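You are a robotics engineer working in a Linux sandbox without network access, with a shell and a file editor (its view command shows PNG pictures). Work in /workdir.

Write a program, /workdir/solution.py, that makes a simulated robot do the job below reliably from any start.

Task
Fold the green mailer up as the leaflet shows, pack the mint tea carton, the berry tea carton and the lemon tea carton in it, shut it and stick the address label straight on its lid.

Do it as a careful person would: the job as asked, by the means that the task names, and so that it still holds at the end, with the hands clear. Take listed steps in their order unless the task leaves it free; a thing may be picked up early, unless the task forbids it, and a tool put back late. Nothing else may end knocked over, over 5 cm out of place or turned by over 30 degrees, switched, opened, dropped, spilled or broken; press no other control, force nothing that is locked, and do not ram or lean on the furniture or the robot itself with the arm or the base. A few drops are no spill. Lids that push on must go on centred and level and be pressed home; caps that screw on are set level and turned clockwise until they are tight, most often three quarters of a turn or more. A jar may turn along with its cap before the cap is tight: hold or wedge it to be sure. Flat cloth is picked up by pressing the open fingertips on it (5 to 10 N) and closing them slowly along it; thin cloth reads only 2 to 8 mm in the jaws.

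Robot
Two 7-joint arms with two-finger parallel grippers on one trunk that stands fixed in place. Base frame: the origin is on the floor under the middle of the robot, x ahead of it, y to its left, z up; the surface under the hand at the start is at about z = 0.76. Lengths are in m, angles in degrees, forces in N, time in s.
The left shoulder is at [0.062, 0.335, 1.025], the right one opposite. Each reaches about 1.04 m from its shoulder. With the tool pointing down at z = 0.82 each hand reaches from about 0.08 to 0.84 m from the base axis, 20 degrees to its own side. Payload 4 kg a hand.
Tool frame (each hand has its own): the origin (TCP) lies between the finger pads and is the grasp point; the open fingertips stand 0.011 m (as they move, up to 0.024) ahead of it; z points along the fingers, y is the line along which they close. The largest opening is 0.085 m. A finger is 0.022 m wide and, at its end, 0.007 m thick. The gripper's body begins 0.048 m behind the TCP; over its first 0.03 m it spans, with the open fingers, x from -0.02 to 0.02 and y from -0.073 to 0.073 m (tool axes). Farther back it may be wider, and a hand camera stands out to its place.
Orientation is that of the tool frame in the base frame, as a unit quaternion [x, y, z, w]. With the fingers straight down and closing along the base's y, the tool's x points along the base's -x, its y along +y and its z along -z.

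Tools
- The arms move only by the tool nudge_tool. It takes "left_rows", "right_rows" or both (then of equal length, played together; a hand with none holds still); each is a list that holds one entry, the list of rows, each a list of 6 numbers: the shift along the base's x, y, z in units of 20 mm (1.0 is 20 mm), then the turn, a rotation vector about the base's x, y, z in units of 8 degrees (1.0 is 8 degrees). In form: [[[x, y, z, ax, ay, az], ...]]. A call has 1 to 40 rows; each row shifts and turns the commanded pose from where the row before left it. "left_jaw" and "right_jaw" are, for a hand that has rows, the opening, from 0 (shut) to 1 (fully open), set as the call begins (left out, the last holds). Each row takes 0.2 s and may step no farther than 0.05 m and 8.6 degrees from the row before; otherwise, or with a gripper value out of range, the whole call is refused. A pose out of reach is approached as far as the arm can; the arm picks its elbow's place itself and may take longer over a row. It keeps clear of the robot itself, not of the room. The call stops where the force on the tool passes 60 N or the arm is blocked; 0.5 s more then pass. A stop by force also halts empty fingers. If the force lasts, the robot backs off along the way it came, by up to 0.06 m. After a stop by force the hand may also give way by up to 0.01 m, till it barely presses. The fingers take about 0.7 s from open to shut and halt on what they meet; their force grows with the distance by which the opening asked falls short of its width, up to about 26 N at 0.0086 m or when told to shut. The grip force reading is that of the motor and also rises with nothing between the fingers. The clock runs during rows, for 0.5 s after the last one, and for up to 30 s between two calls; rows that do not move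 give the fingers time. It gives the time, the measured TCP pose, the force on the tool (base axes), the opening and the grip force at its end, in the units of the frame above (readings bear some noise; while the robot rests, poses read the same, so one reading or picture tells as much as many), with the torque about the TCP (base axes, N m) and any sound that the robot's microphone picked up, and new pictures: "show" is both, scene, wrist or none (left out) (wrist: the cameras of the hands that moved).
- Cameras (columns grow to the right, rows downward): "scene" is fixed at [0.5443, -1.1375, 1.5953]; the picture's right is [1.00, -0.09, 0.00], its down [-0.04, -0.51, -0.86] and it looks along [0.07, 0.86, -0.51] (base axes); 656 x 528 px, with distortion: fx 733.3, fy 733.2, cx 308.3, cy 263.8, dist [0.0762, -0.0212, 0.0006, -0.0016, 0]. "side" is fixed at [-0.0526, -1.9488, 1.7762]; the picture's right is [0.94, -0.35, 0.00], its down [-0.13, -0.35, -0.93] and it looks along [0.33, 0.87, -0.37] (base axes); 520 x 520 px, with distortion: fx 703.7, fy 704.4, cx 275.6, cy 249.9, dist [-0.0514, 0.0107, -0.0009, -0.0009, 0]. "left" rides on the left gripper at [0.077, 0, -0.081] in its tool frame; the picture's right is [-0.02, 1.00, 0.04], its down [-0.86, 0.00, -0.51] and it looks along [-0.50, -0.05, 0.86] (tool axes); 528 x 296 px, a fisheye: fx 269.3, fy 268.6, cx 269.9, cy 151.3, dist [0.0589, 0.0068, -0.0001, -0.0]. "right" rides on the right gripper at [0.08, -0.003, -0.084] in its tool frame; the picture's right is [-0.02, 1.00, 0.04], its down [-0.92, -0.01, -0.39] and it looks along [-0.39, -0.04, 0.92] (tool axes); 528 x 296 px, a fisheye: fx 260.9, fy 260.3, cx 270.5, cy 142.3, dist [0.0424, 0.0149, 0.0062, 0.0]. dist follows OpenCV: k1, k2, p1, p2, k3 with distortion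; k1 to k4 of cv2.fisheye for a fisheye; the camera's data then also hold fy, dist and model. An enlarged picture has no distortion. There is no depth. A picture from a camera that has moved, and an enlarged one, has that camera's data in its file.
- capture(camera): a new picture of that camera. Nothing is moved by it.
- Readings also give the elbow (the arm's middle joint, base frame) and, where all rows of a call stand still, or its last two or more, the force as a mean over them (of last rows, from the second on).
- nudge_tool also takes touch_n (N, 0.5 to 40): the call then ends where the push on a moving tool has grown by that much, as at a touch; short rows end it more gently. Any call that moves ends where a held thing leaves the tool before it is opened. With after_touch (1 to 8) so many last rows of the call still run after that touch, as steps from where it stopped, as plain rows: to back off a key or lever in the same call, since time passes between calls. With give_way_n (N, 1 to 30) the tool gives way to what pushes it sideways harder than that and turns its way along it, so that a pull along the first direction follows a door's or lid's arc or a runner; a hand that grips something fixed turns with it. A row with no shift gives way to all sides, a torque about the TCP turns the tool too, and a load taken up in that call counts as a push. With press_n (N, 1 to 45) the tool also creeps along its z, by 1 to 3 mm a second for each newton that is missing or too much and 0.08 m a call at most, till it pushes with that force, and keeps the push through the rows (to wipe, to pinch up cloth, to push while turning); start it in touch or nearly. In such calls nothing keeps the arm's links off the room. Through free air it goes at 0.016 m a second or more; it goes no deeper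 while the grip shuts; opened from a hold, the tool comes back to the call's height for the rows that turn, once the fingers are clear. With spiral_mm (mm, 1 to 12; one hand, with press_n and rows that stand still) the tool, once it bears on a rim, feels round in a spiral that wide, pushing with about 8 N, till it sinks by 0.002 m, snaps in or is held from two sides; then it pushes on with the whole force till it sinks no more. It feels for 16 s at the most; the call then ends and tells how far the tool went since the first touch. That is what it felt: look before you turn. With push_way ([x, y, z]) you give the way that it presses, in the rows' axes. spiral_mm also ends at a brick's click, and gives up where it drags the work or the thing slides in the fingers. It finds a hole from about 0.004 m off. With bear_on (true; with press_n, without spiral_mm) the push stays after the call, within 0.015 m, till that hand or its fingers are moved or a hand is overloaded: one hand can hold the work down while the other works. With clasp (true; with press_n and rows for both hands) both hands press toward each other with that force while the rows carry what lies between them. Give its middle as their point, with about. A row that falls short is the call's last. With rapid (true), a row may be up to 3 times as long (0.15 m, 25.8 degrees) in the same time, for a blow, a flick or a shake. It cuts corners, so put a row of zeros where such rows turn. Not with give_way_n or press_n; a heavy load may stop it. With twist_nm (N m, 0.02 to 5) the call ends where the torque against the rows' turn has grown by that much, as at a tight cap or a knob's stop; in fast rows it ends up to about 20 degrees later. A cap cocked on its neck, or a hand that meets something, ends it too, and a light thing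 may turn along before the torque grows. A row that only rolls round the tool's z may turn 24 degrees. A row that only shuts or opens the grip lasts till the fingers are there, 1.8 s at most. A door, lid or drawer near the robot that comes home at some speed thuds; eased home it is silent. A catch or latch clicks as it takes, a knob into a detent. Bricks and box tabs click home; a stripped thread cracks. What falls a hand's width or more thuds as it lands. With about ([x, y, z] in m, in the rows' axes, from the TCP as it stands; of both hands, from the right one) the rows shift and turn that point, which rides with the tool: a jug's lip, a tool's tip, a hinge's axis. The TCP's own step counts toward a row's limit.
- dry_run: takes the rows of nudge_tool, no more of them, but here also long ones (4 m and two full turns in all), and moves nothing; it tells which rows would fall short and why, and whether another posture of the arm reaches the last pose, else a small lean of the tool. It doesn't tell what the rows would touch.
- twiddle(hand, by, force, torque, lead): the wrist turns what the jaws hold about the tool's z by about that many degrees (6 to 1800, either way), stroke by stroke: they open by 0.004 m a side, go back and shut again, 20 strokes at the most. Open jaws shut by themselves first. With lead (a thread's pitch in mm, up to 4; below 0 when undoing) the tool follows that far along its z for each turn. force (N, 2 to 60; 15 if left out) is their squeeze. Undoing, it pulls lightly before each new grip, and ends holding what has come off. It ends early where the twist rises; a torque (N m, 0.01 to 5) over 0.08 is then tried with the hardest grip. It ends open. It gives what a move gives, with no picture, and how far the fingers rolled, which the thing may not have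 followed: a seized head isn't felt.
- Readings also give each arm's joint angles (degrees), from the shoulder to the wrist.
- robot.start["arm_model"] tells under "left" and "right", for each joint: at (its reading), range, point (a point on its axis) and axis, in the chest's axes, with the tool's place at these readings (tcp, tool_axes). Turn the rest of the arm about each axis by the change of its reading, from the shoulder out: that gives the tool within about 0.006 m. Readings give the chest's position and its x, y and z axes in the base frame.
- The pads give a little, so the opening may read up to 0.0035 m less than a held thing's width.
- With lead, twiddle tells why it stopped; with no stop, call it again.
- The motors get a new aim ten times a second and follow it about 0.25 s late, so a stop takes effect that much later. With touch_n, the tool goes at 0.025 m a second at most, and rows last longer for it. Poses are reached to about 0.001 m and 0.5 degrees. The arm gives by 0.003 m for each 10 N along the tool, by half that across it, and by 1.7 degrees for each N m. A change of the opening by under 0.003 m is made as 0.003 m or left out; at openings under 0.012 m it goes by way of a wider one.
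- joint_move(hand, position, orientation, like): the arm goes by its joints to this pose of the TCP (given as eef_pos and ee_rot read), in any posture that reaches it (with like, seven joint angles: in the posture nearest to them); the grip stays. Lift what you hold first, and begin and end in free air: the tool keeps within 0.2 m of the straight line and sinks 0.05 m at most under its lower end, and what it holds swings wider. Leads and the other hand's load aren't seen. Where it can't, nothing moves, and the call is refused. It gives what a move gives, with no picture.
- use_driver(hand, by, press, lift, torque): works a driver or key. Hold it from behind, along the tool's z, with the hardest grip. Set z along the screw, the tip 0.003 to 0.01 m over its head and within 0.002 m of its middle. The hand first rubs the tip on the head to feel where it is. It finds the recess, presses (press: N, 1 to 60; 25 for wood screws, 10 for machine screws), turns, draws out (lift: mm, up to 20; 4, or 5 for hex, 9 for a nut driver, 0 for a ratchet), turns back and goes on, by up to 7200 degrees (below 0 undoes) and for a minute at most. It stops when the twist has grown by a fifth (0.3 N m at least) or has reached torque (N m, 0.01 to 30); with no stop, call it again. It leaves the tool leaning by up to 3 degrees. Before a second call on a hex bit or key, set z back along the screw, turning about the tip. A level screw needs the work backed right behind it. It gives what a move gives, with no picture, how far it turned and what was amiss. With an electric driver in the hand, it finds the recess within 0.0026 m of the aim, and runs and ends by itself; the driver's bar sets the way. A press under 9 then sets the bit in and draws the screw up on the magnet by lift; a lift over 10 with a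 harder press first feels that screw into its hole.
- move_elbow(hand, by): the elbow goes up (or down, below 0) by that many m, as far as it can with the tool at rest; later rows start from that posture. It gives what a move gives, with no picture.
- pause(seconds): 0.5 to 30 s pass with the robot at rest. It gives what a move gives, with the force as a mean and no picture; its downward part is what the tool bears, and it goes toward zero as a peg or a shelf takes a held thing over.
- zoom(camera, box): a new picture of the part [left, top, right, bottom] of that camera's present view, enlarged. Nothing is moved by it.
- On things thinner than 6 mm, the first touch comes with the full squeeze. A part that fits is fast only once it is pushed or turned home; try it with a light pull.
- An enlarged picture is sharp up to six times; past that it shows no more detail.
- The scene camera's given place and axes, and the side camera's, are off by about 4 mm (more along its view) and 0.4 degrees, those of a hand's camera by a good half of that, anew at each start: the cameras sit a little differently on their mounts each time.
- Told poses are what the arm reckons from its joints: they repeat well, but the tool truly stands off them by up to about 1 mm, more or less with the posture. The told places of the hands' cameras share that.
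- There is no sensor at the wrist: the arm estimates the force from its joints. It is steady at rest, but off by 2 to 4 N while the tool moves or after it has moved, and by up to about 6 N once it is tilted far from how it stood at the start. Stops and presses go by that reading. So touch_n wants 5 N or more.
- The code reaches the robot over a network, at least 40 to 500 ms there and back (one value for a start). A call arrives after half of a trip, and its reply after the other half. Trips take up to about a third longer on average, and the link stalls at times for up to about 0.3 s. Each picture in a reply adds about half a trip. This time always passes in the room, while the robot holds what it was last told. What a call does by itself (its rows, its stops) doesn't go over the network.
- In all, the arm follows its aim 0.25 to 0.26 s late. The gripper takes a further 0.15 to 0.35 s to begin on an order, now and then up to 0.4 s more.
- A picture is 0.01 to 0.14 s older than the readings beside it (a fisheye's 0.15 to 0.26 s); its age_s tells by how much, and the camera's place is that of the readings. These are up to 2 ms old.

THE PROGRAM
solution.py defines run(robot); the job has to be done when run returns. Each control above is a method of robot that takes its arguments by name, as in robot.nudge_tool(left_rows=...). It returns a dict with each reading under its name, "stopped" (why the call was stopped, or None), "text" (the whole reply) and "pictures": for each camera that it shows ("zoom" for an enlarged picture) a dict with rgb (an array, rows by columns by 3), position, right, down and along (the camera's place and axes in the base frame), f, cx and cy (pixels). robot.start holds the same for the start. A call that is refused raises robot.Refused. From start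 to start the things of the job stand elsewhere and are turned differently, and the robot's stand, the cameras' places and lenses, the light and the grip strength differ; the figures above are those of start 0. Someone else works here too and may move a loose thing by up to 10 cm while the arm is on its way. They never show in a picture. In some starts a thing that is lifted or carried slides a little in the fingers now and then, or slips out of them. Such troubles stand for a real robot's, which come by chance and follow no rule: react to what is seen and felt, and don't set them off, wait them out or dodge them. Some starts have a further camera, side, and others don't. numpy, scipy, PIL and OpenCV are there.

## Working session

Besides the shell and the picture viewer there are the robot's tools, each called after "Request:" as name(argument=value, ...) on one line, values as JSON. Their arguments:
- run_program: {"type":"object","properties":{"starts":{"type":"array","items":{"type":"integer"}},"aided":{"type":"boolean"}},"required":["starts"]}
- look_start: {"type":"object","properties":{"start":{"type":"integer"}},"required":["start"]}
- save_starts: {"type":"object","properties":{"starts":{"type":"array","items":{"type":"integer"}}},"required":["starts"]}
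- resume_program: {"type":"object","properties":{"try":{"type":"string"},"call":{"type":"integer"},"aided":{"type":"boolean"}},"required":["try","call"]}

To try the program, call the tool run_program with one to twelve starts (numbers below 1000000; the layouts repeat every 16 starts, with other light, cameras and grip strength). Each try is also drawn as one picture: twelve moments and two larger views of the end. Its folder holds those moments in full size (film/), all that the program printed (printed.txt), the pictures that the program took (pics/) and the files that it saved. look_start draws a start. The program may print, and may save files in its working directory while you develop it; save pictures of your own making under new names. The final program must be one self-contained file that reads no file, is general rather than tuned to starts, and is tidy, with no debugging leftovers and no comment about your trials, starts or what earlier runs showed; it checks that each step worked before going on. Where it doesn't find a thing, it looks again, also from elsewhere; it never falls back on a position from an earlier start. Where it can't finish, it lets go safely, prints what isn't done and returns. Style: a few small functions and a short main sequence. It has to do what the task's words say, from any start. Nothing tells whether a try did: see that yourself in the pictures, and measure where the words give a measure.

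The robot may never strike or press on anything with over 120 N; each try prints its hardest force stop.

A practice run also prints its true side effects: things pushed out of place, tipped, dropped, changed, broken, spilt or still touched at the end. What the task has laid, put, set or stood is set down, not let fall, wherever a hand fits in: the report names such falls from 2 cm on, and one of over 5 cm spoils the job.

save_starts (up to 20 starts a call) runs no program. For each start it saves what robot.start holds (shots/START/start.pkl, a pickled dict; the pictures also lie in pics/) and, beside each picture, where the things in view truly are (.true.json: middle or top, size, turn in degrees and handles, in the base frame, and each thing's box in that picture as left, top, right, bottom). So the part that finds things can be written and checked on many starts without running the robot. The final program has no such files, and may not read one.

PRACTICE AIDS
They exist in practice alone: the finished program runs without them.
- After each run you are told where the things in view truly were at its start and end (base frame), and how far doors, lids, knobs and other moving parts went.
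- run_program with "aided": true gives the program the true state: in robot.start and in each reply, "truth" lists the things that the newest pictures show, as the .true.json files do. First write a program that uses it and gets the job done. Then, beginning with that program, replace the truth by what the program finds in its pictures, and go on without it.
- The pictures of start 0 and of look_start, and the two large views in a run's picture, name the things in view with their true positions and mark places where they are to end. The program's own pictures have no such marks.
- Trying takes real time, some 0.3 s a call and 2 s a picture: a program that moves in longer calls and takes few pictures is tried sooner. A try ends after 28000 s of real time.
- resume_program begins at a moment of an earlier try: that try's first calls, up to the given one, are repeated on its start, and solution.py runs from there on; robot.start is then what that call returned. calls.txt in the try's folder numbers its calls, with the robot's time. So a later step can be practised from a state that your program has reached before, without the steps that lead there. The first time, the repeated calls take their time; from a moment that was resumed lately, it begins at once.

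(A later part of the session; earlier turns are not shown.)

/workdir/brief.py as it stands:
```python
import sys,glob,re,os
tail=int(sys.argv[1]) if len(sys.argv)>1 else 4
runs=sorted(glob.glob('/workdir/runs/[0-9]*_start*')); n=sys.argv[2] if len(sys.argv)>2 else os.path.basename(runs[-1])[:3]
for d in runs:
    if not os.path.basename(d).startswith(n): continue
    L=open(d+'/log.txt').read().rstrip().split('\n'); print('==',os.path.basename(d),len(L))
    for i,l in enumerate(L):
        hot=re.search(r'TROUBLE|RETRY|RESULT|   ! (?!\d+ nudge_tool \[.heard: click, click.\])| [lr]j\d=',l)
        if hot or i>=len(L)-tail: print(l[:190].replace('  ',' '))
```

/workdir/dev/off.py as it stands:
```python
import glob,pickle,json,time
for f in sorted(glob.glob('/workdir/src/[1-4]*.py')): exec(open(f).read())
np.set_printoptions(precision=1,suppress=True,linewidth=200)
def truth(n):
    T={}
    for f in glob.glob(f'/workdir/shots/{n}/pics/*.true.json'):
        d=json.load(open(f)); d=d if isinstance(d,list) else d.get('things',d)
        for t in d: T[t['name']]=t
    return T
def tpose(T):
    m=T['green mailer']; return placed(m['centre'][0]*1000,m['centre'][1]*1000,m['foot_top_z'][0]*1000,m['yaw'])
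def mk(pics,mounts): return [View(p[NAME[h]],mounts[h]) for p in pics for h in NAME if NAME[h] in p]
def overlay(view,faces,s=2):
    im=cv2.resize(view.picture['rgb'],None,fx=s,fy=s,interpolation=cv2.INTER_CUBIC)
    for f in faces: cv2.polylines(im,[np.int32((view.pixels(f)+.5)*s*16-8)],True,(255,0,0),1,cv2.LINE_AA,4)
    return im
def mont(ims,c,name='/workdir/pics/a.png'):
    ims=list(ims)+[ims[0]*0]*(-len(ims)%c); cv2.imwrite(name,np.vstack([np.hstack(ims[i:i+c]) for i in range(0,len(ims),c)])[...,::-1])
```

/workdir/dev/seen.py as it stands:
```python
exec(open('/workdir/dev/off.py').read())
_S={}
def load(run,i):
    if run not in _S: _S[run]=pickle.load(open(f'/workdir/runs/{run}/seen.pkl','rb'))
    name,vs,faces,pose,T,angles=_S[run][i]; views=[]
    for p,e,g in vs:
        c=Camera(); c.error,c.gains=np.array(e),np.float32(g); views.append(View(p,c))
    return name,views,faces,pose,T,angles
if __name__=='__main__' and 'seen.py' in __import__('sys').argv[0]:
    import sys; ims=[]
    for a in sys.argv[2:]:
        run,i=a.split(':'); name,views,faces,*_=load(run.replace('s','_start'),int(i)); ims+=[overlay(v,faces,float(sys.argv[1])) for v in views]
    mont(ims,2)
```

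Request:
run_program(starts=[17,18,20,22,26], aided=true)

```text
start 17: the program ran to its end; ended at 878 s after 384 calls; force stops 0; side effects: none; picture: runs/053_start17/film.png
truly, at the start (base frame, m): green mailer middle [0.479, -0.114, 0.761], turned -84.0 degrees; mint tea carton middle [0.442, 0.25, 0.775], turned 92.0 degrees; green mailer inside top [0.483, -0.113, 0.763], turned -84.0 degrees; berry tea carton middle [0.613, 0.233, 0.775], turned -106.0 degrees; lemon tea carton middle [0.518, 0.243, 0.775], turned 93.0 degrees; address label middle [0.4, -0.415, 0.835], turned -115.0 degrees; green mailer right outer wall middle [0.49, -0.236, 0.761], turned to -0.0 degrees (shut 90.0, open 0.0); green mailer right wall top middle [0.494, -0.273, 0.761], turned to 0.0 degrees (shut 90.0, open 0.0); green mailer right back ear middle [0.575, -0.214, 0.761], turned to 0.0 degrees (shut 90.0, open 0.0); green mailer right inner wall middle [0.498, -0.309, 0.761], turned to 0.0 degrees (shut 90.0, open 0.0); green mailer right front ear middle [0.403, -0.23, 0.761], turned to -0.0 degrees (shut 90.0, open 0.0); green mailer back wall middle [0.566, -0.105, 0.761], turned to -0.0 degrees (shut 90.0, open 0.0); green mailer front wall middle [0.391, -0.122, 0.761], turned to 0.0 degrees (shut 90.0, open 0.0); green mailer right lid wing middle [0.662, -0.199, 0.761], turned to 0.0 degrees (shut 90.0, open 0.0); green mailer lid middle [0.652, -0.097, 0.761], turned to -0.0 degrees (shut 90.0, open 0.0); label feeder middle [0.444, -0.435, 0.797], turned -115.0 degrees
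truly, at the end (base frame, m): green mailer middle [0.563, -0.038, 0.761], turned -98.0 degrees; mint tea carton middle [0.566, -0.042, 0.771], turned -8.0 degrees; green mailer inside top [0.567, -0.039, 0.763], turned -98.0 degrees; berry tea carton middle [0.566, -0.041, 0.787], turned 171.0 degrees; lemon tea carton middle [0.562, -0.04, 0.803], turned -9.0 degrees; address label middle [0.561, -0.058, 0.829], turned -99.0 degrees; green mailer right wall top middle [0.551, -0.122, 0.83], turned to 84.9 degrees (shut 90.0, open 0.0); green mailer left wall top middle [0.575, 0.046, 0.83], turned to 83.9 degrees (shut 90.0, open 0.0); green mailer right lid wing middle [0.554, -0.115, 0.802], turned to 88.4 degrees (shut 90.0, open 0.0); green mailer right outer wall middle [0.551, -0.126, 0.795], turned to 89.6 degrees (shut 90.0, open 0.0); green mailer left front ear middle [0.545, 0.051, 0.794], turned to 89.5 degrees (shut 90.0, open 0.0); green mailer left lid wing middle [0.576, 0.038, 0.802], turned to 89.1 degrees (shut 90.0, open 0.0); green mailer right inner wall middle [0.552, -0.119, 0.796], turned to 95.2 degrees (shut 90.0, open 0.0); green mailer left outer wall middle [0.575, 0.05, 0.795], turned to 89.6 degrees (shut 90.0, open 0.0); green mailer left inner wall middle [0.574, 0.043, 0.796], turned to 95.5 degrees (shut 90.0, open 0.0); green mailer right front ear middle [0.521, -0.118, 0.794], turned to 89.5 degrees (shut 90.0, open 0.0)
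truly, parts that move: green mailer right outer wall turns from 90 (shut) to 0 (open) degrees: -0 at the start, -0 to 89.9 on the way, 89.6 at the end; green mailer right wall top turns from 90 (shut) to 0 (open) degrees: 0 at the start, 0 to 98.1 on the way, 84.9 at the end; green mailer right back ear turns from 90 (shut) to 0 (open) degrees: 0 at the start, -6.7 to 152.7 on the way, 89.5 at the end; green mailer right inner wall turns from 90 (shut) to 0 (open) degrees: 0 at the start, 0 to 105 on the way, 95.2 at the end; green mailer right front ear turns from 90 (shut) to 0 (open) degrees: -0 at the start, -17 to 151.4 on the way, 89.5 at the end; green mailer back wall turns from 90 (shut) to 0 (open) degrees: -0 at the start, -0 to 138.7 on the way, 91.1 at the end; green mailer front wall turns from 90 (shut) to 0 (open) degrees: 0 at the start, 0 to 142.7 on the way, 89.3 at the end; green mailer right lid wing turns from 90 (shut) to 0 (open) degrees: 0 at the start, -1.6 to 91.3 on the way, 88.4 at the end

start 18: the program ran to its end; ended at 40 s after 19 calls; force stops 0; side effects: none; picture: runs/053_start18/film.png
truly, at the start (base frame, m): green mailer middle [0.609, 0.132, 0.761], turned -104.0 degrees; mint tea carton middle [0.607, 0.449, 0.776], turned 102.0 degrees; green mailer inside top [0.613, 0.131, 0.763], turned -104.0 degrees; berry tea carton middle [0.689, 0.449, 0.776], turned 100.0 degrees; lemon tea carton middle [0.524, 0.421, 0.776], turned -74.0 degrees; address label middle [0.565, -0.19, 0.835], turned -93.0 degrees; green mailer right front ear middle [0.498, 0.048, 0.761], turned to -0.0 degrees (shut 90.0, open 0.0); green mailer right inner wall middle [0.56, -0.059, 0.761], turned to 0.0 degrees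 (shut 90.0, open 0.0); green mailer right wall top middle [0.569, -0.023, 0.761], turned to 0.0 degrees (shut 90.0, open 0.0); tea carton board middle [0.601, 0.439, 0.764], turned 103.0 degrees; green mailer right outer wall middle [0.579, 0.013, 0.761], turned to -0.0 degrees (shut 90.0, open 0.0); green mailer front wall middle [0.524, 0.153, 0.761], turned to 0.0 degrees (shut 90.0, open 0.0); water jug middle [0.737, 0.662, 0.865], turned 71.0 degrees; green mailer right back ear middle [0.666, 0.005, 0.761], turned to 0.0 degrees (shut 90.0, open 0.0); label feeder middle [0.613, -0.192, 0.797], turned -93.0 degrees; green mailer left inner wall middle [0.658, 0.322, 0.761], turned to 0.0 degrees (shut 90.0, open 0.0)
truly, at the end (base frame, m): green mailer middle [0.609, 0.132, 0.761], turned -104.0 degrees; mint tea carton middle [0.607, 0.449, 0.776], turned 102.0 degrees; green mailer inside top [0.613, 0.131, 0.763], turned -104.0 degrees; berry tea carton middle [0.689, 0.449, 0.776], turned 100.0 degrees; lemon tea carton middle [0.524, 0.421, 0.776], turned -74.0 degrees; address label middle [0.565, -0.19, 0.835], turned -93.0 degrees; green mailer front wall middle [0.524, 0.153, 0.761], turned to 0.0 degrees (shut 90.0, open 0.0); green mailer back wall middle [0.694, 0.11, 0.761], turned to -0.0 degrees (shut 90.0, open 0.0); green mailer right outer wall middle [0.579, 0.013, 0.761], turned to 0.0 degrees (shut 90.0, open 0.0); green mailer right front ear middle [0.498, 0.048, 0.761], turned to 0.0 degrees (shut 90.0, open 0.0); green mailer left outer wall middle [0.639, 0.25, 0.761], turned to 0.0 degrees (shut 90.0, open 0.0); green mailer right back ear middle [0.666, 0.005, 0.761], turned to 0.0 degrees (shut 90.0, open 0.0); green mailer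 left front ear middle [0.552, 0.259, 0.761], turned to 0.0 degrees (shut 90.0, open 0.0); green mailer right wall top middle [0.569, -0.023, 0.761], turned to -0.0 degrees (shut 90.0, open 0.0); green mailer left back ear middle [0.72, 0.216, 0.761], turned to 0.0 degrees (shut 90.0, open 0.0); green mailer left wall top middle [0.649, 0.287, 0.761], turned to -0.0 degrees (shut 90.0, open 0.0)
truly, parts that move: green mailer right front ear turns from 90 (shut) to 0 (open) degrees: -0 at the start, -0 to -0 on the way, 0 at the end; green mailer right inner wall turns from 90 (shut) to 0 (open) degrees: 0 at the start, 0 to 0 on the way, 0 at the end; green mailer right wall top turns from 90 (shut) to 0 (open) degrees: 0 at the start, 0 to 0 on the way, -0 at the end; green mailer right outer wall turns from 90 (shut) to 0 (open) degrees: -0 at the start, -0 to -0 on the way, 0 at the end; green mailer front wall turns from 90 (shut) to 0 (open) degrees: 0 at the start, 0 to 0 on the way, 0 at the end; green mailer right back ear turns from 90 (shut) to 0 (open) degrees: 0 at the start, 0 to 0 on the way, 0 at the end; green mailer left inner wall turns from 90 (shut) to 0 (open) degrees: 0 at the start, 0 to 0 on the way, 0 at the end; green mailer left front ear turns from 90 (shut) to 0 (open) degrees: -0 at the start, -0 to -0 on the way, 0 at the end

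start 20: the program ran to its end; ended at 873 s after 385 calls; force stops 0; side effects: none; picture: runs/053_start20/film.png
truly, at the start (base frame, m): green mailer middle [0.508, -0.015, 0.769], turned -87.0 degrees; mint tea carton middle [0.686, 0.309, 0.784], turned -83.0 degrees; green mailer inside top [0.512, -0.014, 0.77], turned -87.0 degrees; berry tea carton middle [0.533, 0.317, 0.784], turned 121.0 degrees; lemon tea carton middle [0.619, 0.327, 0.784], turned 86.0 degrees; address label middle [0.482, -0.356, 0.843], turned -75.0 degrees; green mailer right front ear middle [0.427, -0.127, 0.769], turned to -0.0 degrees (shut 90.0, open 0.0); green mailer front wall middle [0.421, -0.019, 0.769], turned to 0.0 degrees (shut 90.0, open 0.0); green mailer right outer wall middle [0.514, -0.137, 0.769], turned to -0.0 degrees (shut 90.0, open 0.0); green mailer right wall top middle [0.516, -0.174, 0.769], turned to 0.0 degrees (shut 90.0, open 0.0); green mailer right inner wall middle [0.517, -0.211, 0.769], turned to 0.0 degrees (shut 90.0, open 0.0); green mailer right back ear middle [0.6, -0.119, 0.769], turned to 0.0 degrees (shut 90.0, open 0.0); green mailer back wall middle [0.596, -0.011, 0.769], turned to -0.0 degrees (shut 90.0, open 0.0); green mailer left inner wall middle [0.499, 0.182, 0.769], turned to 0.0 degrees (shut 90.0, open 0.0); green mailer left front ear middle [0.417, 0.09, 0.769], turned to -0.0 degrees (shut 90.0, open 0.0); tea carton board middle [0.606, 0.322, 0.771], turned 88.0 degrees
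truly, at the end (base frame, m): green mailer middle [0.562, 0.004, 0.769], turned -91.0 degrees; mint tea carton middle [0.563, 0.001, 0.779], turned -180.0 degrees; green mailer inside top [0.566, 0.004, 0.77], turned -91.0 degrees; berry tea carton middle [0.562, 0.002, 0.797], turned -1.0 degrees; lemon tea carton middle [0.558, 0.001, 0.815], turned -1.0 degrees; address label middle [0.563, -0.017, 0.836], turned -90.0 degrees; green mailer left wall top middle [0.563, 0.089, 0.837], turned to 84.6 degrees (shut 90.0, open 0.0); green mailer right wall top middle [0.561, -0.081, 0.837], turned to 84.9 degrees (shut 90.0, open 0.0); green mailer left lid wing middle [0.565, 0.081, 0.809], turned to 89.1 degrees (shut 90.0, open 0.0); green mailer left outer wall middle [0.563, 0.092, 0.803], turned to 89.6 degrees (shut 90.0, open 0.0); green mailer left inner wall middle [0.563, 0.085, 0.804], turned to 94.8 degrees (shut 90.0, open 0.0); green mailer left front ear middle [0.533, 0.089, 0.802], turned to 89.5 degrees (shut 90.0, open 0.0); green mailer right lid wing middle [0.562, -0.074, 0.809], turned to 88.1 degrees (shut 90.0, open 0.0); green mailer lid middle [0.562, 0.004, 0.834], turned to 91.5 degrees (shut 90.0, open 0.0); green mailer right outer wall middle [0.561, -0.085, 0.803], turned to 89.7 degrees (shut 90.0, open 0.0); green mailer right front ear middle [0.53, -0.081, 0.802], turned to 89.5 degrees (shut 90.0, open 0.0)
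truly, parts that move: green mailer right front ear turns from 90 (shut) to 0 (open) degrees: -0 at the start, -18.1 to 150 on the way, 89.5 at the end; green mailer front wall turns from 90 (shut) to 0 (open) degrees: 0 at the start, 0 to 143.1 on the way, 89.3 at the end; green mailer right outer wall turns from 90 (shut) to 0 (open) degrees: -0 at the start, -0 to 89.8 on the way, 89.7 at the end; green mailer right wall top turns from 90 (shut) to 0 (open) degrees: 0 at the start, 0 to 98.1 on the way, 84.9 at the end; green mailer right inner wall turns from 90 (shut) to 0 (open) degrees: 0 at the start, 0 to 105.4 on the way, 95.4 at the end; green mailer right back ear turns from 90 (shut) to 0 (open) degrees: 0 at the start, -6.3 to 152.8 on the way, 89.5 at the end; green mailer back wall turns from 90 (shut) to 0 (open) degrees: -0 at the start, -0 to 138.6 on the way, 91 at the end; green mailer left inner wall turns from 90 (shut) to 0 (open) degrees: 0 at the start, 0 to 107.3 on the way, 94.8 at the end

start 22: the program ran to its end; ended at 855 s after 361 calls; force stops 0; side effects: parcel label is still touched; picture: runs/053_start22/film.png
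truly, at the start (base frame, m): green mailer middle [0.579, -0.112, 0.765], turned -134.0 degrees; mint tea carton middle [0.566, 0.239, 0.779], turned 5.0 degrees; green mailer inside top [0.582, -0.115, 0.766], turned -134.0 degrees; berry tea carton middle [0.557, 0.324, 0.779], turned -170.0 degrees; lemon tea carton middle [0.589, 0.159, 0.779], turned -149.0 degrees; address label middle [0.543, -0.449, 0.838], turned -77.0 degrees; green mailer right outer wall middle [0.493, -0.199, 0.765], turned to -0.0 degrees (shut 90.0, open 0.0); green mailer right wall top middle [0.467, -0.226, 0.765], turned to 0.0 degrees (shut 90.0, open 0.0); green mailer right back ear middle [0.565, -0.25, 0.765], turned to 0.0 degrees (shut 90.0, open 0.0); green mailer right front ear middle [0.441, -0.129, 0.765], turned to -0.0 degrees (shut 90.0, open 0.0); green mailer right inner wall middle [0.441, -0.252, 0.765], turned to 0.0 degrees (shut 90.0, open 0.0); green mailer back wall middle [0.642, -0.174, 0.765], turned to -0.0 degrees (shut 90.0, open 0.0); green mailer front wall middle [0.517, -0.05, 0.765], turned to 0.0 degrees (shut 90.0, open 0.0); green mailer right lid wing middle [0.632, -0.307, 0.765], turned to 0.0 degrees (shut 90.0, open 0.0); tea carton board middle [0.578, 0.234, 0.767], turned 7.0 degrees; green mailer lid middle [0.704, -0.234, 0.765], turned to -0.0 degrees (shut 90.0, open 0.0)
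truly, at the end (base frame, m): green mailer middle [0.562, -0.057, 0.765], turned -101.0 degrees; mint tea carton middle [0.563, -0.058, 0.774], turned 169.0 degrees; green mailer inside top [0.565, -0.058, 0.766], turned -101.0 degrees; berry tea carton middle [0.562, -0.058, 0.79], turned -11.0 degrees; lemon tea carton middle [0.563, -0.059, 0.806], turned -12.0 degrees; address label middle [0.563, -0.076, 0.845], turned -97.0 degrees; green mailer lid middle [0.562, -0.057, 0.83], turned to 91.5 degrees (shut 90.0, open 0.0); green mailer right wall top middle [0.546, -0.141, 0.833], turned to 84.2 degrees (shut 90.0, open 0.0); green mailer back wall middle [0.614, -0.067, 0.799], turned to 91.1 degrees (shut 90.0, open 0.0); green mailer right front ear middle [0.516, -0.135, 0.797], turned to 89.5 degrees (shut 90.0, open 0.0); green mailer right lid wing middle [0.549, -0.134, 0.805], turned to 88.1 degrees (shut 90.0, open 0.0); green mailer right inner wall middle [0.546, -0.137, 0.8], turned to 96.1 degrees (shut 90.0, open 0.0); green mailer right outer wall middle [0.545, -0.144, 0.799], turned to 89.7 degrees (shut 90.0, open 0.0); green mailer front wall middle [0.508, -0.047, 0.798], turned to 89.3 degrees (shut 90.0, open 0.0); green mailer tuck flap middle [0.511, -0.047, 0.797], turned to 88.2 degrees (shut 90.0, open 0.0); green mailer left wall top middle [0.578, 0.027, 0.833], turned to 83.0 degrees (shut 90.0, open 0.0)
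truly, parts that move: green mailer right outer wall turns from 90 (shut) to 0 (open) degrees: -0 at the start, -0 to 89.9 on the way, 89.7 at the end; green mailer right wall top turns from 90 (shut) to 0 (open) degrees: 0 at the start, 0 to 98.1 on the way, 84.2 at the end; green mailer right back ear turns from 90 (shut) to 0 (open) degrees: 0 at the start, -6.4 to 152.9 on the way, 89.5 at the end; green mailer right front ear turns from 90 (shut) to 0 (open) degrees: -0 at the start, -18 to 150.8 on the way, 89.5 at the end; green mailer right inner wall turns from 90 (shut) to 0 (open) degrees: 0 at the start, 0 to 100.2 on the way, 96.1 at the end; green mailer back wall turns from 90 (shut) to 0 (open) degrees: -0 at the start, -0 to 138.1 on the way, 91.1 at the end; green mailer front wall turns from 90 (shut) to 0 (open) degrees: 0 at the start, 0 to 143 on the way, 89.3 at the end; green mailer right lid wing turns from 90 (shut) to 0 (open) degrees: 0 at the start, -1.1 to 90.7 on the way, 88.1 at the end

start 26: the program ran to its end; ended at 1026 s after 387 calls; force stops 0; side effects: none; picture: runs/053_start26/film.png
truly, at the start (base frame, m): green mailer middle [0.587, 0.014, 0.768], turned -81.0 degrees; mint tea carton middle [0.671, 0.247, 0.783], turned 115.0 degrees; green mailer inside top [0.591, 0.014, 0.77], turned -81.0 degrees; berry tea carton middle [0.798, 0.324, 0.783], turned 140.0 degrees; lemon tea carton middle [0.727, 0.303, 0.783], turned 131.0 degrees; address label middle [0.564, -0.339, 0.842], turned -125.0 degrees; green mailer right front ear middle [0.519, -0.108, 0.768], turned to -0.0 degrees (shut 90.0, open 0.0); green mailer front wall middle [0.5, -0.001, 0.768], turned to 0.0 degrees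 (shut 90.0, open 0.0); green mailer right outer wall middle [0.607, -0.107, 0.768], turned to -0.0 degrees (shut 90.0, open 0.0); green mailer right wall top middle [0.613, -0.144, 0.768], turned to 0.0 degrees (shut 90.0, open 0.0); green mailer right inner wall middle [0.619, -0.18, 0.768], turned to 0.0 degrees (shut 90.0, open 0.0); green mailer left inner wall middle [0.554, 0.208, 0.768], turned to 0.0 degrees (shut 90.0, open 0.0); green mailer left front ear middle [0.484, 0.107, 0.768], turned to -0.0 degrees (shut 90.0, open 0.0); green mailer left wall top middle [0.561, 0.171, 0.768], turned to 0.0 degrees (shut 90.0, open 0.0); green mailer right back ear middle [0.69, -0.079, 0.768], turned to 0.0 degrees (shut 90.0, open 0.0); green mailer left outer wall middle [0.567, 0.135, 0.768], turned to -0.0 degrees (shut 90.0, open 0.0)
truly, at the end (base frame, m): green mailer middle [0.559, 0.003, 0.768], turned -91.0 degrees; mint tea carton middle [0.562, -0.001, 0.778], turned 0.0 degrees; green mailer inside top [0.563, 0.003, 0.77], turned -91.0 degrees; berry tea carton middle [0.561, -0.001, 0.794], turned 0.0 degrees; lemon tea carton middle [0.558, -0.001, 0.811], turned 0.0 degrees; address label middle [0.558, -0.017, 0.836], turned -90.0 degrees; green mailer right wall top middle [0.559, -0.082, 0.836], turned to 85.9 degrees (shut 90.0, open 0.0); green mailer left wall top middle [0.56, 0.088, 0.837], turned to 84.7 degrees (shut 90.0, open 0.0); green mailer right lid wing middle [0.56, -0.075, 0.809], turned to 88.4 degrees (shut 90.0, open 0.0); green mailer left lid wing middle [0.562, 0.08, 0.809], turned to 89.1 degrees (shut 90.0, open 0.0); green mailer right outer wall middle [0.559, -0.086, 0.802], turned to 89.6 degrees (shut 90.0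, open 0.0); green mailer left outer wall middle [0.56, 0.091, 0.802], turned to 89.6 degrees (shut 90.0, open 0.0); green mailer right inner wall middle [0.559, -0.079, 0.803], turned to 94.2 degrees (shut 90.0, open 0.0); green mailer right front ear middle [0.528, -0.082, 0.801], turned to 89.5 degrees (shut 90.0, open 0.0); green mailer left front ear middle [0.53, 0.088, 0.801], turned to 89.5 degrees (shut 90.0, open 0.0); green mailer left inner wall middle [0.56, 0.084, 0.803], turned to 94.7 degrees (shut 90.0, open 0.0)
truly, parts that move: green mailer right front ear turns from 90 (shut) to 0 (open) degrees: -0 at the start, -14.7 to 151.3 on the way, 89.5 at the end; green mailer front wall turns from 90 (shut) to 0 (open) degrees: 0 at the start, 0 to 142.1 on the way, 89.3 at the end; green mailer right outer wall turns from 90 (shut) to 0 (open) degrees: -0 at the start, -0 to 89.9 on the way, 89.6 at the end; green mailer right wall top turns from 90 (shut) to 0 (open) degrees: 0 at the start, 0 to 98.1 on the way, 85.9 at the end; green mailer right inner wall turns from 90 (shut) to 0 (open) degrees: 0 at the start, 0 to 106.4 on the way, 94.2 at the end; green mailer left inner wall turns from 90 (shut) to 0 (open) degrees: 0 at the start, 0 to 108.3 on the way, 94.7 at the end; green mailer left front ear turns from 90 (shut) to 0 (open) degrees: -0 at the start, -14.7 to 151.5 on the way, 89.5 at the end; green mailer left wall top turns from 90 (shut) to 0 (open) degrees: 0 at the start, 0 to 95.2 on the way, 84.7 at the end
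```

```bash
cd /workdir
python3 brief.py 3; awk '/see label f/{f=1} f' runs/053_start22/log.txt | cut -c1-170; cat runs/053_start18/log.txt | head -5 | cut -c1-200
```

```text
== 053_start17 125
#47 rolled l F(3,-0,-2) e(-0,-1,-0) w2.8 box(-16,-1,87,0,t26) F=79 Lo=5 lj7=167
#50 taken r F(-1,-1,-3) e(0,0,1) w2.8 box(-16,-1,86,0,t26) F=78 Lo=5 Lt=3 lj7=167
#51 bent [ 2.4 -2.5 8.1] r F(3,2,8) e(1,2,5) w3.2 box(1,-5,1,-1,t0) B=106 F=81 lid=-24 lj7=174
#52 bent [-0.8 -2.9 3.2] r F(3,-1,3) e(0,0,0) w3.2 box(-0,3,1,0,t0) B=139 F=73 lid=-50 lj7=175
#298 wings r F(-0,-0,1) e(0,0,-1) w2.8 box(-0,2,1,-1,t0) Lw=91 Rw=91 rj4=135
#300 free l F(3,-0,-3) e(0,-0,-1) w18.0 box(-1,3,2,-1,t0) F=90 Lw=88 Rw=91 tuck=46 lj4=140 rj4=135
#301 astride l F(2,0,-1) e(-0,1,-0) w50.0 box(-5,3,4,-2,t2) F=90 Lw=88 lid=46 Rw=88 tuck=33 rj4=135
#303 free r F(-1,-0,-0) e(-0,-1,-1) w18.0 box(-3,2,1,-2,t0) F=90 Lw=88 lid=44 Rw=88 tuck=35 rj4=142
#380 [39] see mailer q=0.87 [562. -34.7 759.8 -98.2] err [-3.1 -1.5 -0.2 -0.2] tilt 0 lid=86 | Lw=89 Rw=88
#383 [40] see address q=1.00 [23.6 1.8 67. -1. ] err [ 0.4 -0.5 -3.2 -0.2] tilt 3 size 50x70 [50.1 70.1]
RESULT mint [ 4. 4. 19. 90.] t0 berry [ 3.  3. 35. -91.] t0 lemon [ 2. -1. 51. 89.] t0 addre [20. 1. 70. -1.] t3 B=91 F=89 Lw=89 lid=91 Rw=88 tuck=88
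== 053_start18 12
  ! 12 nudge_tool ['right hand out of reach, approached as far as the arm can: row 5 (row 5: joint 4 at its end (1 is at the shoulder); short by 0.027 m and 0.0 degrees)']
  RETRY square_blank a hand could not reach its place
  ! 13 nudge_tool ['right hand out of reach, approached as far as the arm can: row 1 (row 1: joint 4 at its end (1 is at the shoulder); short by 0.017 m and 0.0 degrees)']
  RETRY square_blank a hand could not reach its place
  ! 14 nudge_tool ['right hand out of reach, approached as far as the arm can: row 1 (row 1: joint 4 at its end (1 is at the shoulder); short by 0.019 m and 0.0 degrees)', 'stops so far: 1'
  RETRY square_blank a hand could not reach its place
<run_path>.Unfinished: a hand could not reach its place ['run1214', 'main1252', 'persist613', 'square_blank692', 'survey_blank646', 'surveys639', 'travel194', 'move_both168']
   all: 
RESULT mint [-307. -79.  24. -154.] t0 berry [-327.  1.  24. -156.] t0 lemon [-260. -152.  24.  30.] t0 addre [323. 35. 76. 11.] t0
== 053_start20 128
#298 wings r F(2,1,-1) e(1,-0,-0) w2.7 box(0,1,2,-0,t0) Lw=91 Rw=90 lj7=-165
#300 free l F(2,2,-1) e(0,-1,-1) w18.0 box(-2,2,2,-0,t0) Lw=88 lid=46 Rw=90 tuck=47 lj4=140 lj7=-174
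#303 free r F(2,1,-1) e(-1,-1,-1) w18.0 box(-2,1,2,-1,t0) F=90 Lw=88 lid=45 Rw=88 tuck=33 rj4=142
#338 shown r F(-1,0,-1) e(-1,-2,1) w0.3 box(-0,0,2,-0,t0) F=89 lid=91 Rw=88 tuck=88 rj4=136
#341 laid r F(-2,-0,-1) e(1,1,-0) w0.3 box(-0,0,2,-0,t0) B=91 F=89 lid=91 Rw=88 tuck=88 rj4=137
#344 pressed l F(1,1,13) e(0,0,0) w0.0 box(-0,0,2,-0,t0) B=91 F=89 lid=92 Rw=88 tuck=88 rj4=137
  ! 346 nudge_tool ['right hand out of reach, approached as far as the arm can: row 1 (row 1: joint 4 at its end (1 is at the shoulder); short by 0.004 m and 0.0 degrees)']
  ! 378 nudge_tool ['right hand out of reach, approached as far as the arm can: row 5 (row 5: joint 5, 7 at its end (1 is at the shoulder); short by 0.001 m and 5.0 degree']
#381 [40] see mailer q=0.96 [562.4  4.2 767.1 -90.5] err [-0.2 0.4 0.1 0.5] tilt 0 lid=86 | Lw=89 lid=92 Rw=88
#384 [41] see address q=1.00 [21.  1.8 67.8 1.2] err [-0.2 1. -3.1 0.7] tilt 3 size 50x70 [50.1 70. ]
RESULT mint [ 3.  1. 21. -89.] t0 berry [ 2. 0. 39. 90.] t0 lemon [ 3. -4. 57. 90.] t0 addre [21. 1. 71. 1.] t3 B=91 F=89 Lw=89 lid=92 Rw=88 tuck=88
== 053_start22 132
#307 wings r F(0,0,-2) e(-0,-1,-0) w3.2 box(-0,1,2,-1,t0) Lw=91 Rw=90 rj4=136
#309 free l F(-0,2,0) e(1,-2,-4) w18.0 box(-0,1,2,-1,t0) Lw=88 lid=46 Rw=90 tuck=46 lj4=139 rj4=136
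#310 astride l F(-1,1,2) e(1,1,0) w49.9 box(-4,0,4,-2,t2) F=90 Lw=88 lid=46 Rw=88 tuck=33 rj4=136
#312 free r F(-2,-2,-2) e(-0,-0,-0) w18.0 box(-3,-0,2,-2,t0) F=90 Lw=88 lid=44 Rw=88 tuck=36 rj4=142
  ! 317 nudge_tool ['stopped in row 4 (left hand): the held thing left the tool; the commanded pose is now the measured one']
#348 shown r F(-1,1,-2) e(1,-1,-0) w0.4 box(1,0,2,-0,t0) F=89 lid=91 Rw=88 tuck=88 rj4=142
#351 laid r F(-1,0,-1) e(-1,0,-0) w0.4 box(4,0,2,-0,t0) B=91 F=89 lid=91 Rw=88 tuck=88 rj4=144 rj5=-166
#354 pressed l F(0,3,12) e(0,0,0) w0.0 box(4,0,2,-0,t0) B=91 F=89 lid=92 Rw=88 tuck=88 rj4=144 rj5=-166
  ! 355 nudge_tool ['right hand out of reach, approached as far as the arm can: row 7 (row 7: joint 4, 5 at its end (1 is at the shoulder); short by 0.004 m and 0.0 degree']
  ! 356 nudge_tool ['right hand out of reach, approached as far as the arm can: row 1 (row 1: joint 4, 5 at its end (1 is at the shoulder); short by 0.03 m and 0.0 degrees']
<run_path>.Unfinished: a hand could not reach its place ['run1214', 'main1257', 'stick_label1124', 'move180', 'move_both168']
   all: B=91 F=89 lid=92 Rw=88 tuck=88
RESULT mint [ 1.  1. 19. -90.] t0 berry [ 1. 0. 35. 90.] t0 lemon [ 2. 1. 51. 89.] t0 addre [18. 5. 95. 4.] t21 B=91 F=89 Lw=89 lid=92 Rw=88 tuck=88
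== 053_start26 127
#303 free l F(2,2,-0) e(2,-0,-3) w18.1 box(-0,1,2,-1,t0) Lw=88 lid=46 Rw=91 tuck=48 lj4=141
#306 free r F(3,-0,3) e(0,-0,0) w18.1 box(-1,-1,1,-1,t0) F=90 Lw=88 lid=41 Rw=88 tuck=44 rj4=142
  ! 322 nudge_tool ['left hand out of reach, approached as far as the arm can: row 23 (row 23: joint 6, 7 at its end (1 is at the shoulder); short by 0.002 m and 7.0 degre']
#383 [40] see mailer q=0.97 [558.4  0.7 766.7 -90.7] err [ 2.4 -0.6 -0.3 0.3] tilt 0 lid=90 | Lw=89 Rw=88
#386 [41] see address q=1.00 [18.9 -0. 68.5 1.4] err [ 1.2 0.1 -1.8 0.7] tilt 3 size 50x70 [50.1 70.2]
RESULT mint [ 4. 3. 19. 91.] t0 berry [ 4. 2. 35. 91.] t0 lemon [ 4. -1. 52. 91.] t0 addre [20. -1. 70. 1.] t3 B=91 F=89 Lw=89 lid=92 Rw=88 tuck=88
#336 [36] see label f q=0.74 [367.1 107.3  60.1  25.3]  [120.  105.2]
#339 [37] see address q=0.62 [389.   55.3  75.5  24.2] err [-0.2  0.7 -0.4  0.4] tilt 0 size 50x70 [50.1 70. ]
#342 [38] see address q=0.68 [389.2  55.2  75.4  24.3] err [-0.1  0.5 -0.5  0.6] tilt 0 size 50x70 [50.2 70. ]
#344 pre r F(-2,-0,-0) e(-1,0,-0) w21.6 box(1,0,2,-0,t0) F=89 Lw=89 lid=91 tuck=88 
#346 gripped r F(-0,-0,4) e(0,-0,2) w0.8 box(1,0,2,-0,t0) F=89 Lw=89 lid=91 tuck=88 
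#348 shown r F(-1,1,-2) e(1,-1,-0) w0.4 box(1,0,2,-0,t0) F=89 lid=91 Rw=88 tuck=88  rj4=142
#350 [39] see mailer q=0.82 [ 562.4  -53.4  763.1 -100.8] err [-3.6 -0.3  0.1  0.2] tilt 0 lid=85 | F=89 lid=91 Rw=88 tuck=88
#350 [40] see address q=0.46 [ -0.2  -4.7 139.5 -63.6] err [  0.5  -7.2  -1.4 -65.4] tilt 4 size 50x70 [50.  69.9]
   in hand False
#351 laid r F(-1,0,-1) e(-1,0,-0) w0.4 box(4,0,2,-0,t0) B=91 F=89 lid=91 Rw=88 tuck=88  rj4=144 rj5=-166
#354 pressed l F(0,3,12) e(0,0,0) w0.0 box(4,0,2,-0,t0) B=91 F=89 lid=92 Rw=88 tuck=88  rj4=144 rj5=-166
   ! 355 nudge_tool ['right hand out of reach, approached as far as the arm can: row 7 (row 7: joint 4, 5 at its end (1 is at the shoulder); short by 0.004 m and 0.0 degr
   ! 356 nudge_tool ['right hand out of reach, approached as far as the arm can: row 1 (row 1: joint 4, 5 at its end (1 is at the shoulder); short by 0.03 m and 0.0 degre
<run_path>.Unfinished: a hand could not reach its place ['run1214', 'main1257', 'stick_label1124', 'move180', 'move_both168']
      all: B=91 F=89 lid=92 Rw=88 tuck=88
RESULT mint  [  1.   1.  19. -90.] t0 berry [ 1.  0. 35. 90.] t0 lemon [ 2.  1. 51. 89.] t0 addre [18.  5. 95.  4.] t21 B=91 F=89 Lw=89 lid=92 Rw=88 tuck=88
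#9 [0] see mailer q=1.00 [ 609.2  131.2  762.1 -104.3] err [ 0.7  0.4  2.1 -0.3] tilt 0 
   home [542.7 115.2]
#11 felt r F(3,1,3) e(0,0,0) w0.0 box(-1,-0,1,0,t0)  
   ! 12 nudge_tool ['right hand out of reach, approached as far as the arm can: row 5 (row 5: joint 4 at its end (1 is at the shoulder); short by 0.027 m and 0.0 degrees)']
   RETRY square_blank a hand could not reach its place
```

View /workdir/runs/053_start26/film.png

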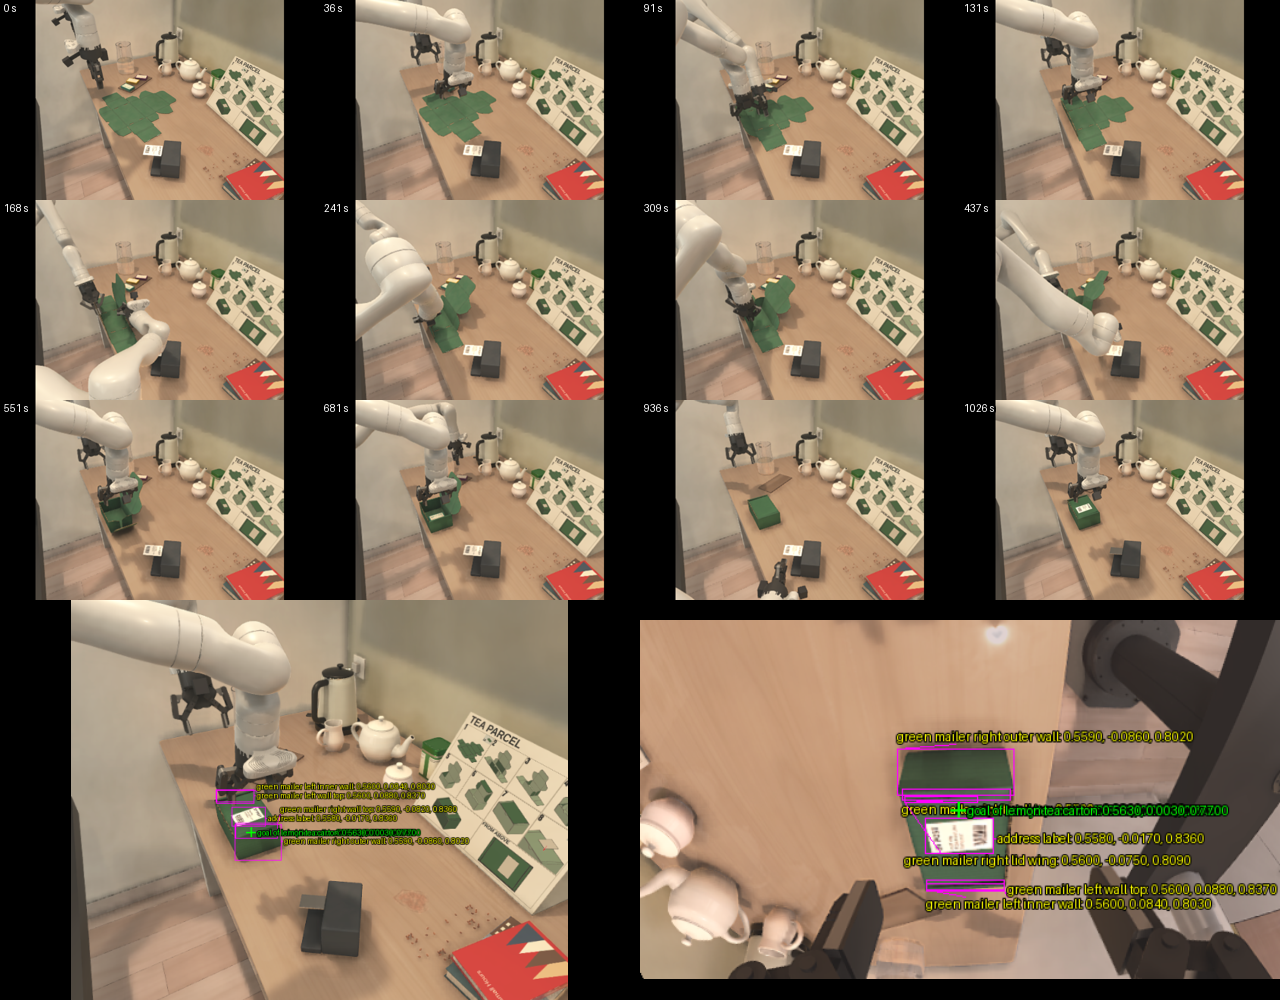

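```bash
cd /workdir && for s in 17 20 22 26; do echo == $s; grep -E "^#[0-9]+ (tuck|astride|pinned|in|pressed|held) |^#3[0-9]+ down" runs/053_start$s/log.txt | tail -8 | head -7 | cut -c1-130; grep -B1 "in hand" runs/053_start$s/log.txt | cut -c1-130; done; python3 dev/seen.py 1.2 $(for s in 17 20 22 26; do echo 053s$s:$(grep -B1 "in hand" runs/053_start$s/log.txt | head -1 | sed 's/.*\[\([0-9]*\)\] see.*/\1/'); done)
```

```text
== 17
#286 tuck l F(0,2,1) e(1,1,3) w0.0 box(3,-6,1,4,t0) B=91 lid=-9 Rw=4 tuck=79 
#301 astride l F(2,0,-1) e(-0,1,-0) w50.0 box(-5,3,4,-2,t2) F=90 Lw=88 lid=46 Rw=88 tuck=33  rj4=135
#306 pinned [83.9 13.7 70.9] r F(-3,1,30) e(0,0,0) w0.0 box(-3,2,1,-2,t0) B=91 Lw=88 lid=43 Rw=88 tuck=37 
#307 in l F(-1,-1,1) e(-0,-0,1) w51.2 box(-3,2,1,-2,t0) F=90 Lw=89 lid=60 Rw=89 tuck=110 
#308 down l F(-1,-0,0) e(0,0,-1) w50.0 box(-3,2,1,-2,t0) F=89 lid=85 Rw=89 tuck=94 
#309 pressed l F(2,4,13) e(0,0,0) w51.2 box(-3,2,1,-2,t0) F=89 lid=91 Rw=88 tuck=88 
#310 held l F(2,4,13) e(0,-0,0) w51.2 box(-3,2,1,-2,t0) F=89 lid=91 Rw=88 tuck=88 
#340 [38] see address q=0.42 [ -5.5  -8.4 140.  -89.8] err [  2.3 -12.2  -1.2  89.3] tilt 5 size 50x70 [50. 70.]
   in hand False
== 20
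#286 tuck l F(1,2,5) e(-0,2,2) w0.0 box(3,-7,2,4,t0) B=91 lid=-9 Rw=3 tuck=82 
#301 astride l F(-1,-1,2) e(1,0,0) w50.0 box(-4,1,4,-1,t1) F=90 Lw=88 lid=46 Rw=88 tuck=32 
#306 pinned [83.9 13.1 71. ] r F(0,1,30) e(0,0,0) w0.0 box(-2,1,2,-1,t0) B=91 Lw=88 lid=44 Rw=88 tuck=35 
#307 in l F(1,1,3) e(-0,0,1) w50.7 box(-2,1,2,-1,t0) F=90 Lw=89 lid=61 Rw=89 tuck=111 
#308 down l F(1,0,4) e(0,0,-0) w50.0 box(-3,0,2,-1,t0) F=89 lid=85 Rw=89 tuck=94 
#309 pressed l F(4,2,14) e(0,0,0) w50.7 box(-3,0,2,-1,t0) F=89 lid=91 Rw=88 tuck=88 
#310 held l F(4,2,14) e(0,0,-0) w50.7 box(-3,0,2,-1,t0) F=89 lid=91 Rw=88 tuck=88 
#340 [39] see address q=0.44 [ -9.6   0.8 139.9   6.8] err [-3.4 -0.5 -1.   7.3] tilt 5 size 50x70 [50. 70.]
   in hand False
== 22
#295 tuck l F(0,3,6) e(1,2,3) w0.0 box(6,-9,2,6,t0) B=91 lid=-9 Rw=6 tuck=79 
#310 astride l F(-1,1,2) e(1,1,0) w49.9 box(-4,0,4,-2,t2) F=90 Lw=88 lid=46 Rw=88 tuck=33  rj4=136
#315 pinned [84.  13.7 71.1] r F(-3,1,28) e(0,0,0) w0.0 box(-3,-0,2,-2,t0) B=91 Lw=88 lid=43 Rw=88 tuck=38 
#316 in l F(-2,1,3) e(0,1,0) w51.6 box(-3,-0,2,-2,t0) F=90 Lw=88 lid=60 Rw=88 tuck=114 
#318 down l F(-1,2,3) e(-1,-0,1) w50.4 box(-3,-0,2,-2,t0) F=89 lid=84 Rw=89 tuck=95 
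#319 pressed l F(1,2,13) e(0,0,0) w51.2 box(-3,-0,2,-2,t0) F=89 lid=91 Rw=88 tuck=88 
#320 held l F(2,3,14) e(-0,-0,-0) w51.6 box(-3,-0,2,-2,t0) F=89 lid=91 Rw=88 tuck=88 
#350 [40] see address q=0.46 [ -0.2  -4.7 139.5 -63.6] err [  0.5  -7.2  -1.4 -65.4] tilt 4 size 50x70 [50.  69.9]
   in hand False
== 26
#289 tuck l F(2,6,3) e(-0,1,2) w0.0 box(3,-5,1,3,t0) B=91 lid=-9 Rw=3 tuck=83 
#304 astride l F(2,2,0) e(-2,1,-0) w50.0 box(-1,0,2,-1,t0) F=90 Lw=88 lid=46 Rw=90 tuck=38 
#309 pinned [83.  13.4 71.5] r F(-2,2,29) e(0,0,0) w0.0 box(-1,-1,1,-1,t0) B=91 Lw=88 lid=40 Rw=88 tuck=46 
#310 in l F(2,3,3) e(1,1,-0) w51.1 box(-1,-1,1,-1,t0) F=90 Lw=88 lid=59 Rw=88 tuck=115 
#311 down l F(-1,3,5) e(-1,0,1) w50.0 box(-1,-2,1,-1,t0) F=89 lid=84 Rw=89 tuck=95 
#312 pressed l F(3,4,13) e(0,0,0) w50.3 box(-1,-2,1,-1,t0) F=89 lid=91 Rw=88 tuck=88 
#313 held l F(3,4,13) e(-0,-0,-0) w50.7 box(-1,-2,1,-1,t0) F=89 lid=91 Rw=88 tuck=88 
#343 [39] see address q=0.35 [ -6.3   2.8 140.4   2.3] err [-4.   1.2 -0.9  3.6] tilt 5 size 50x70 [50.1 70. ]
   in hand False
```

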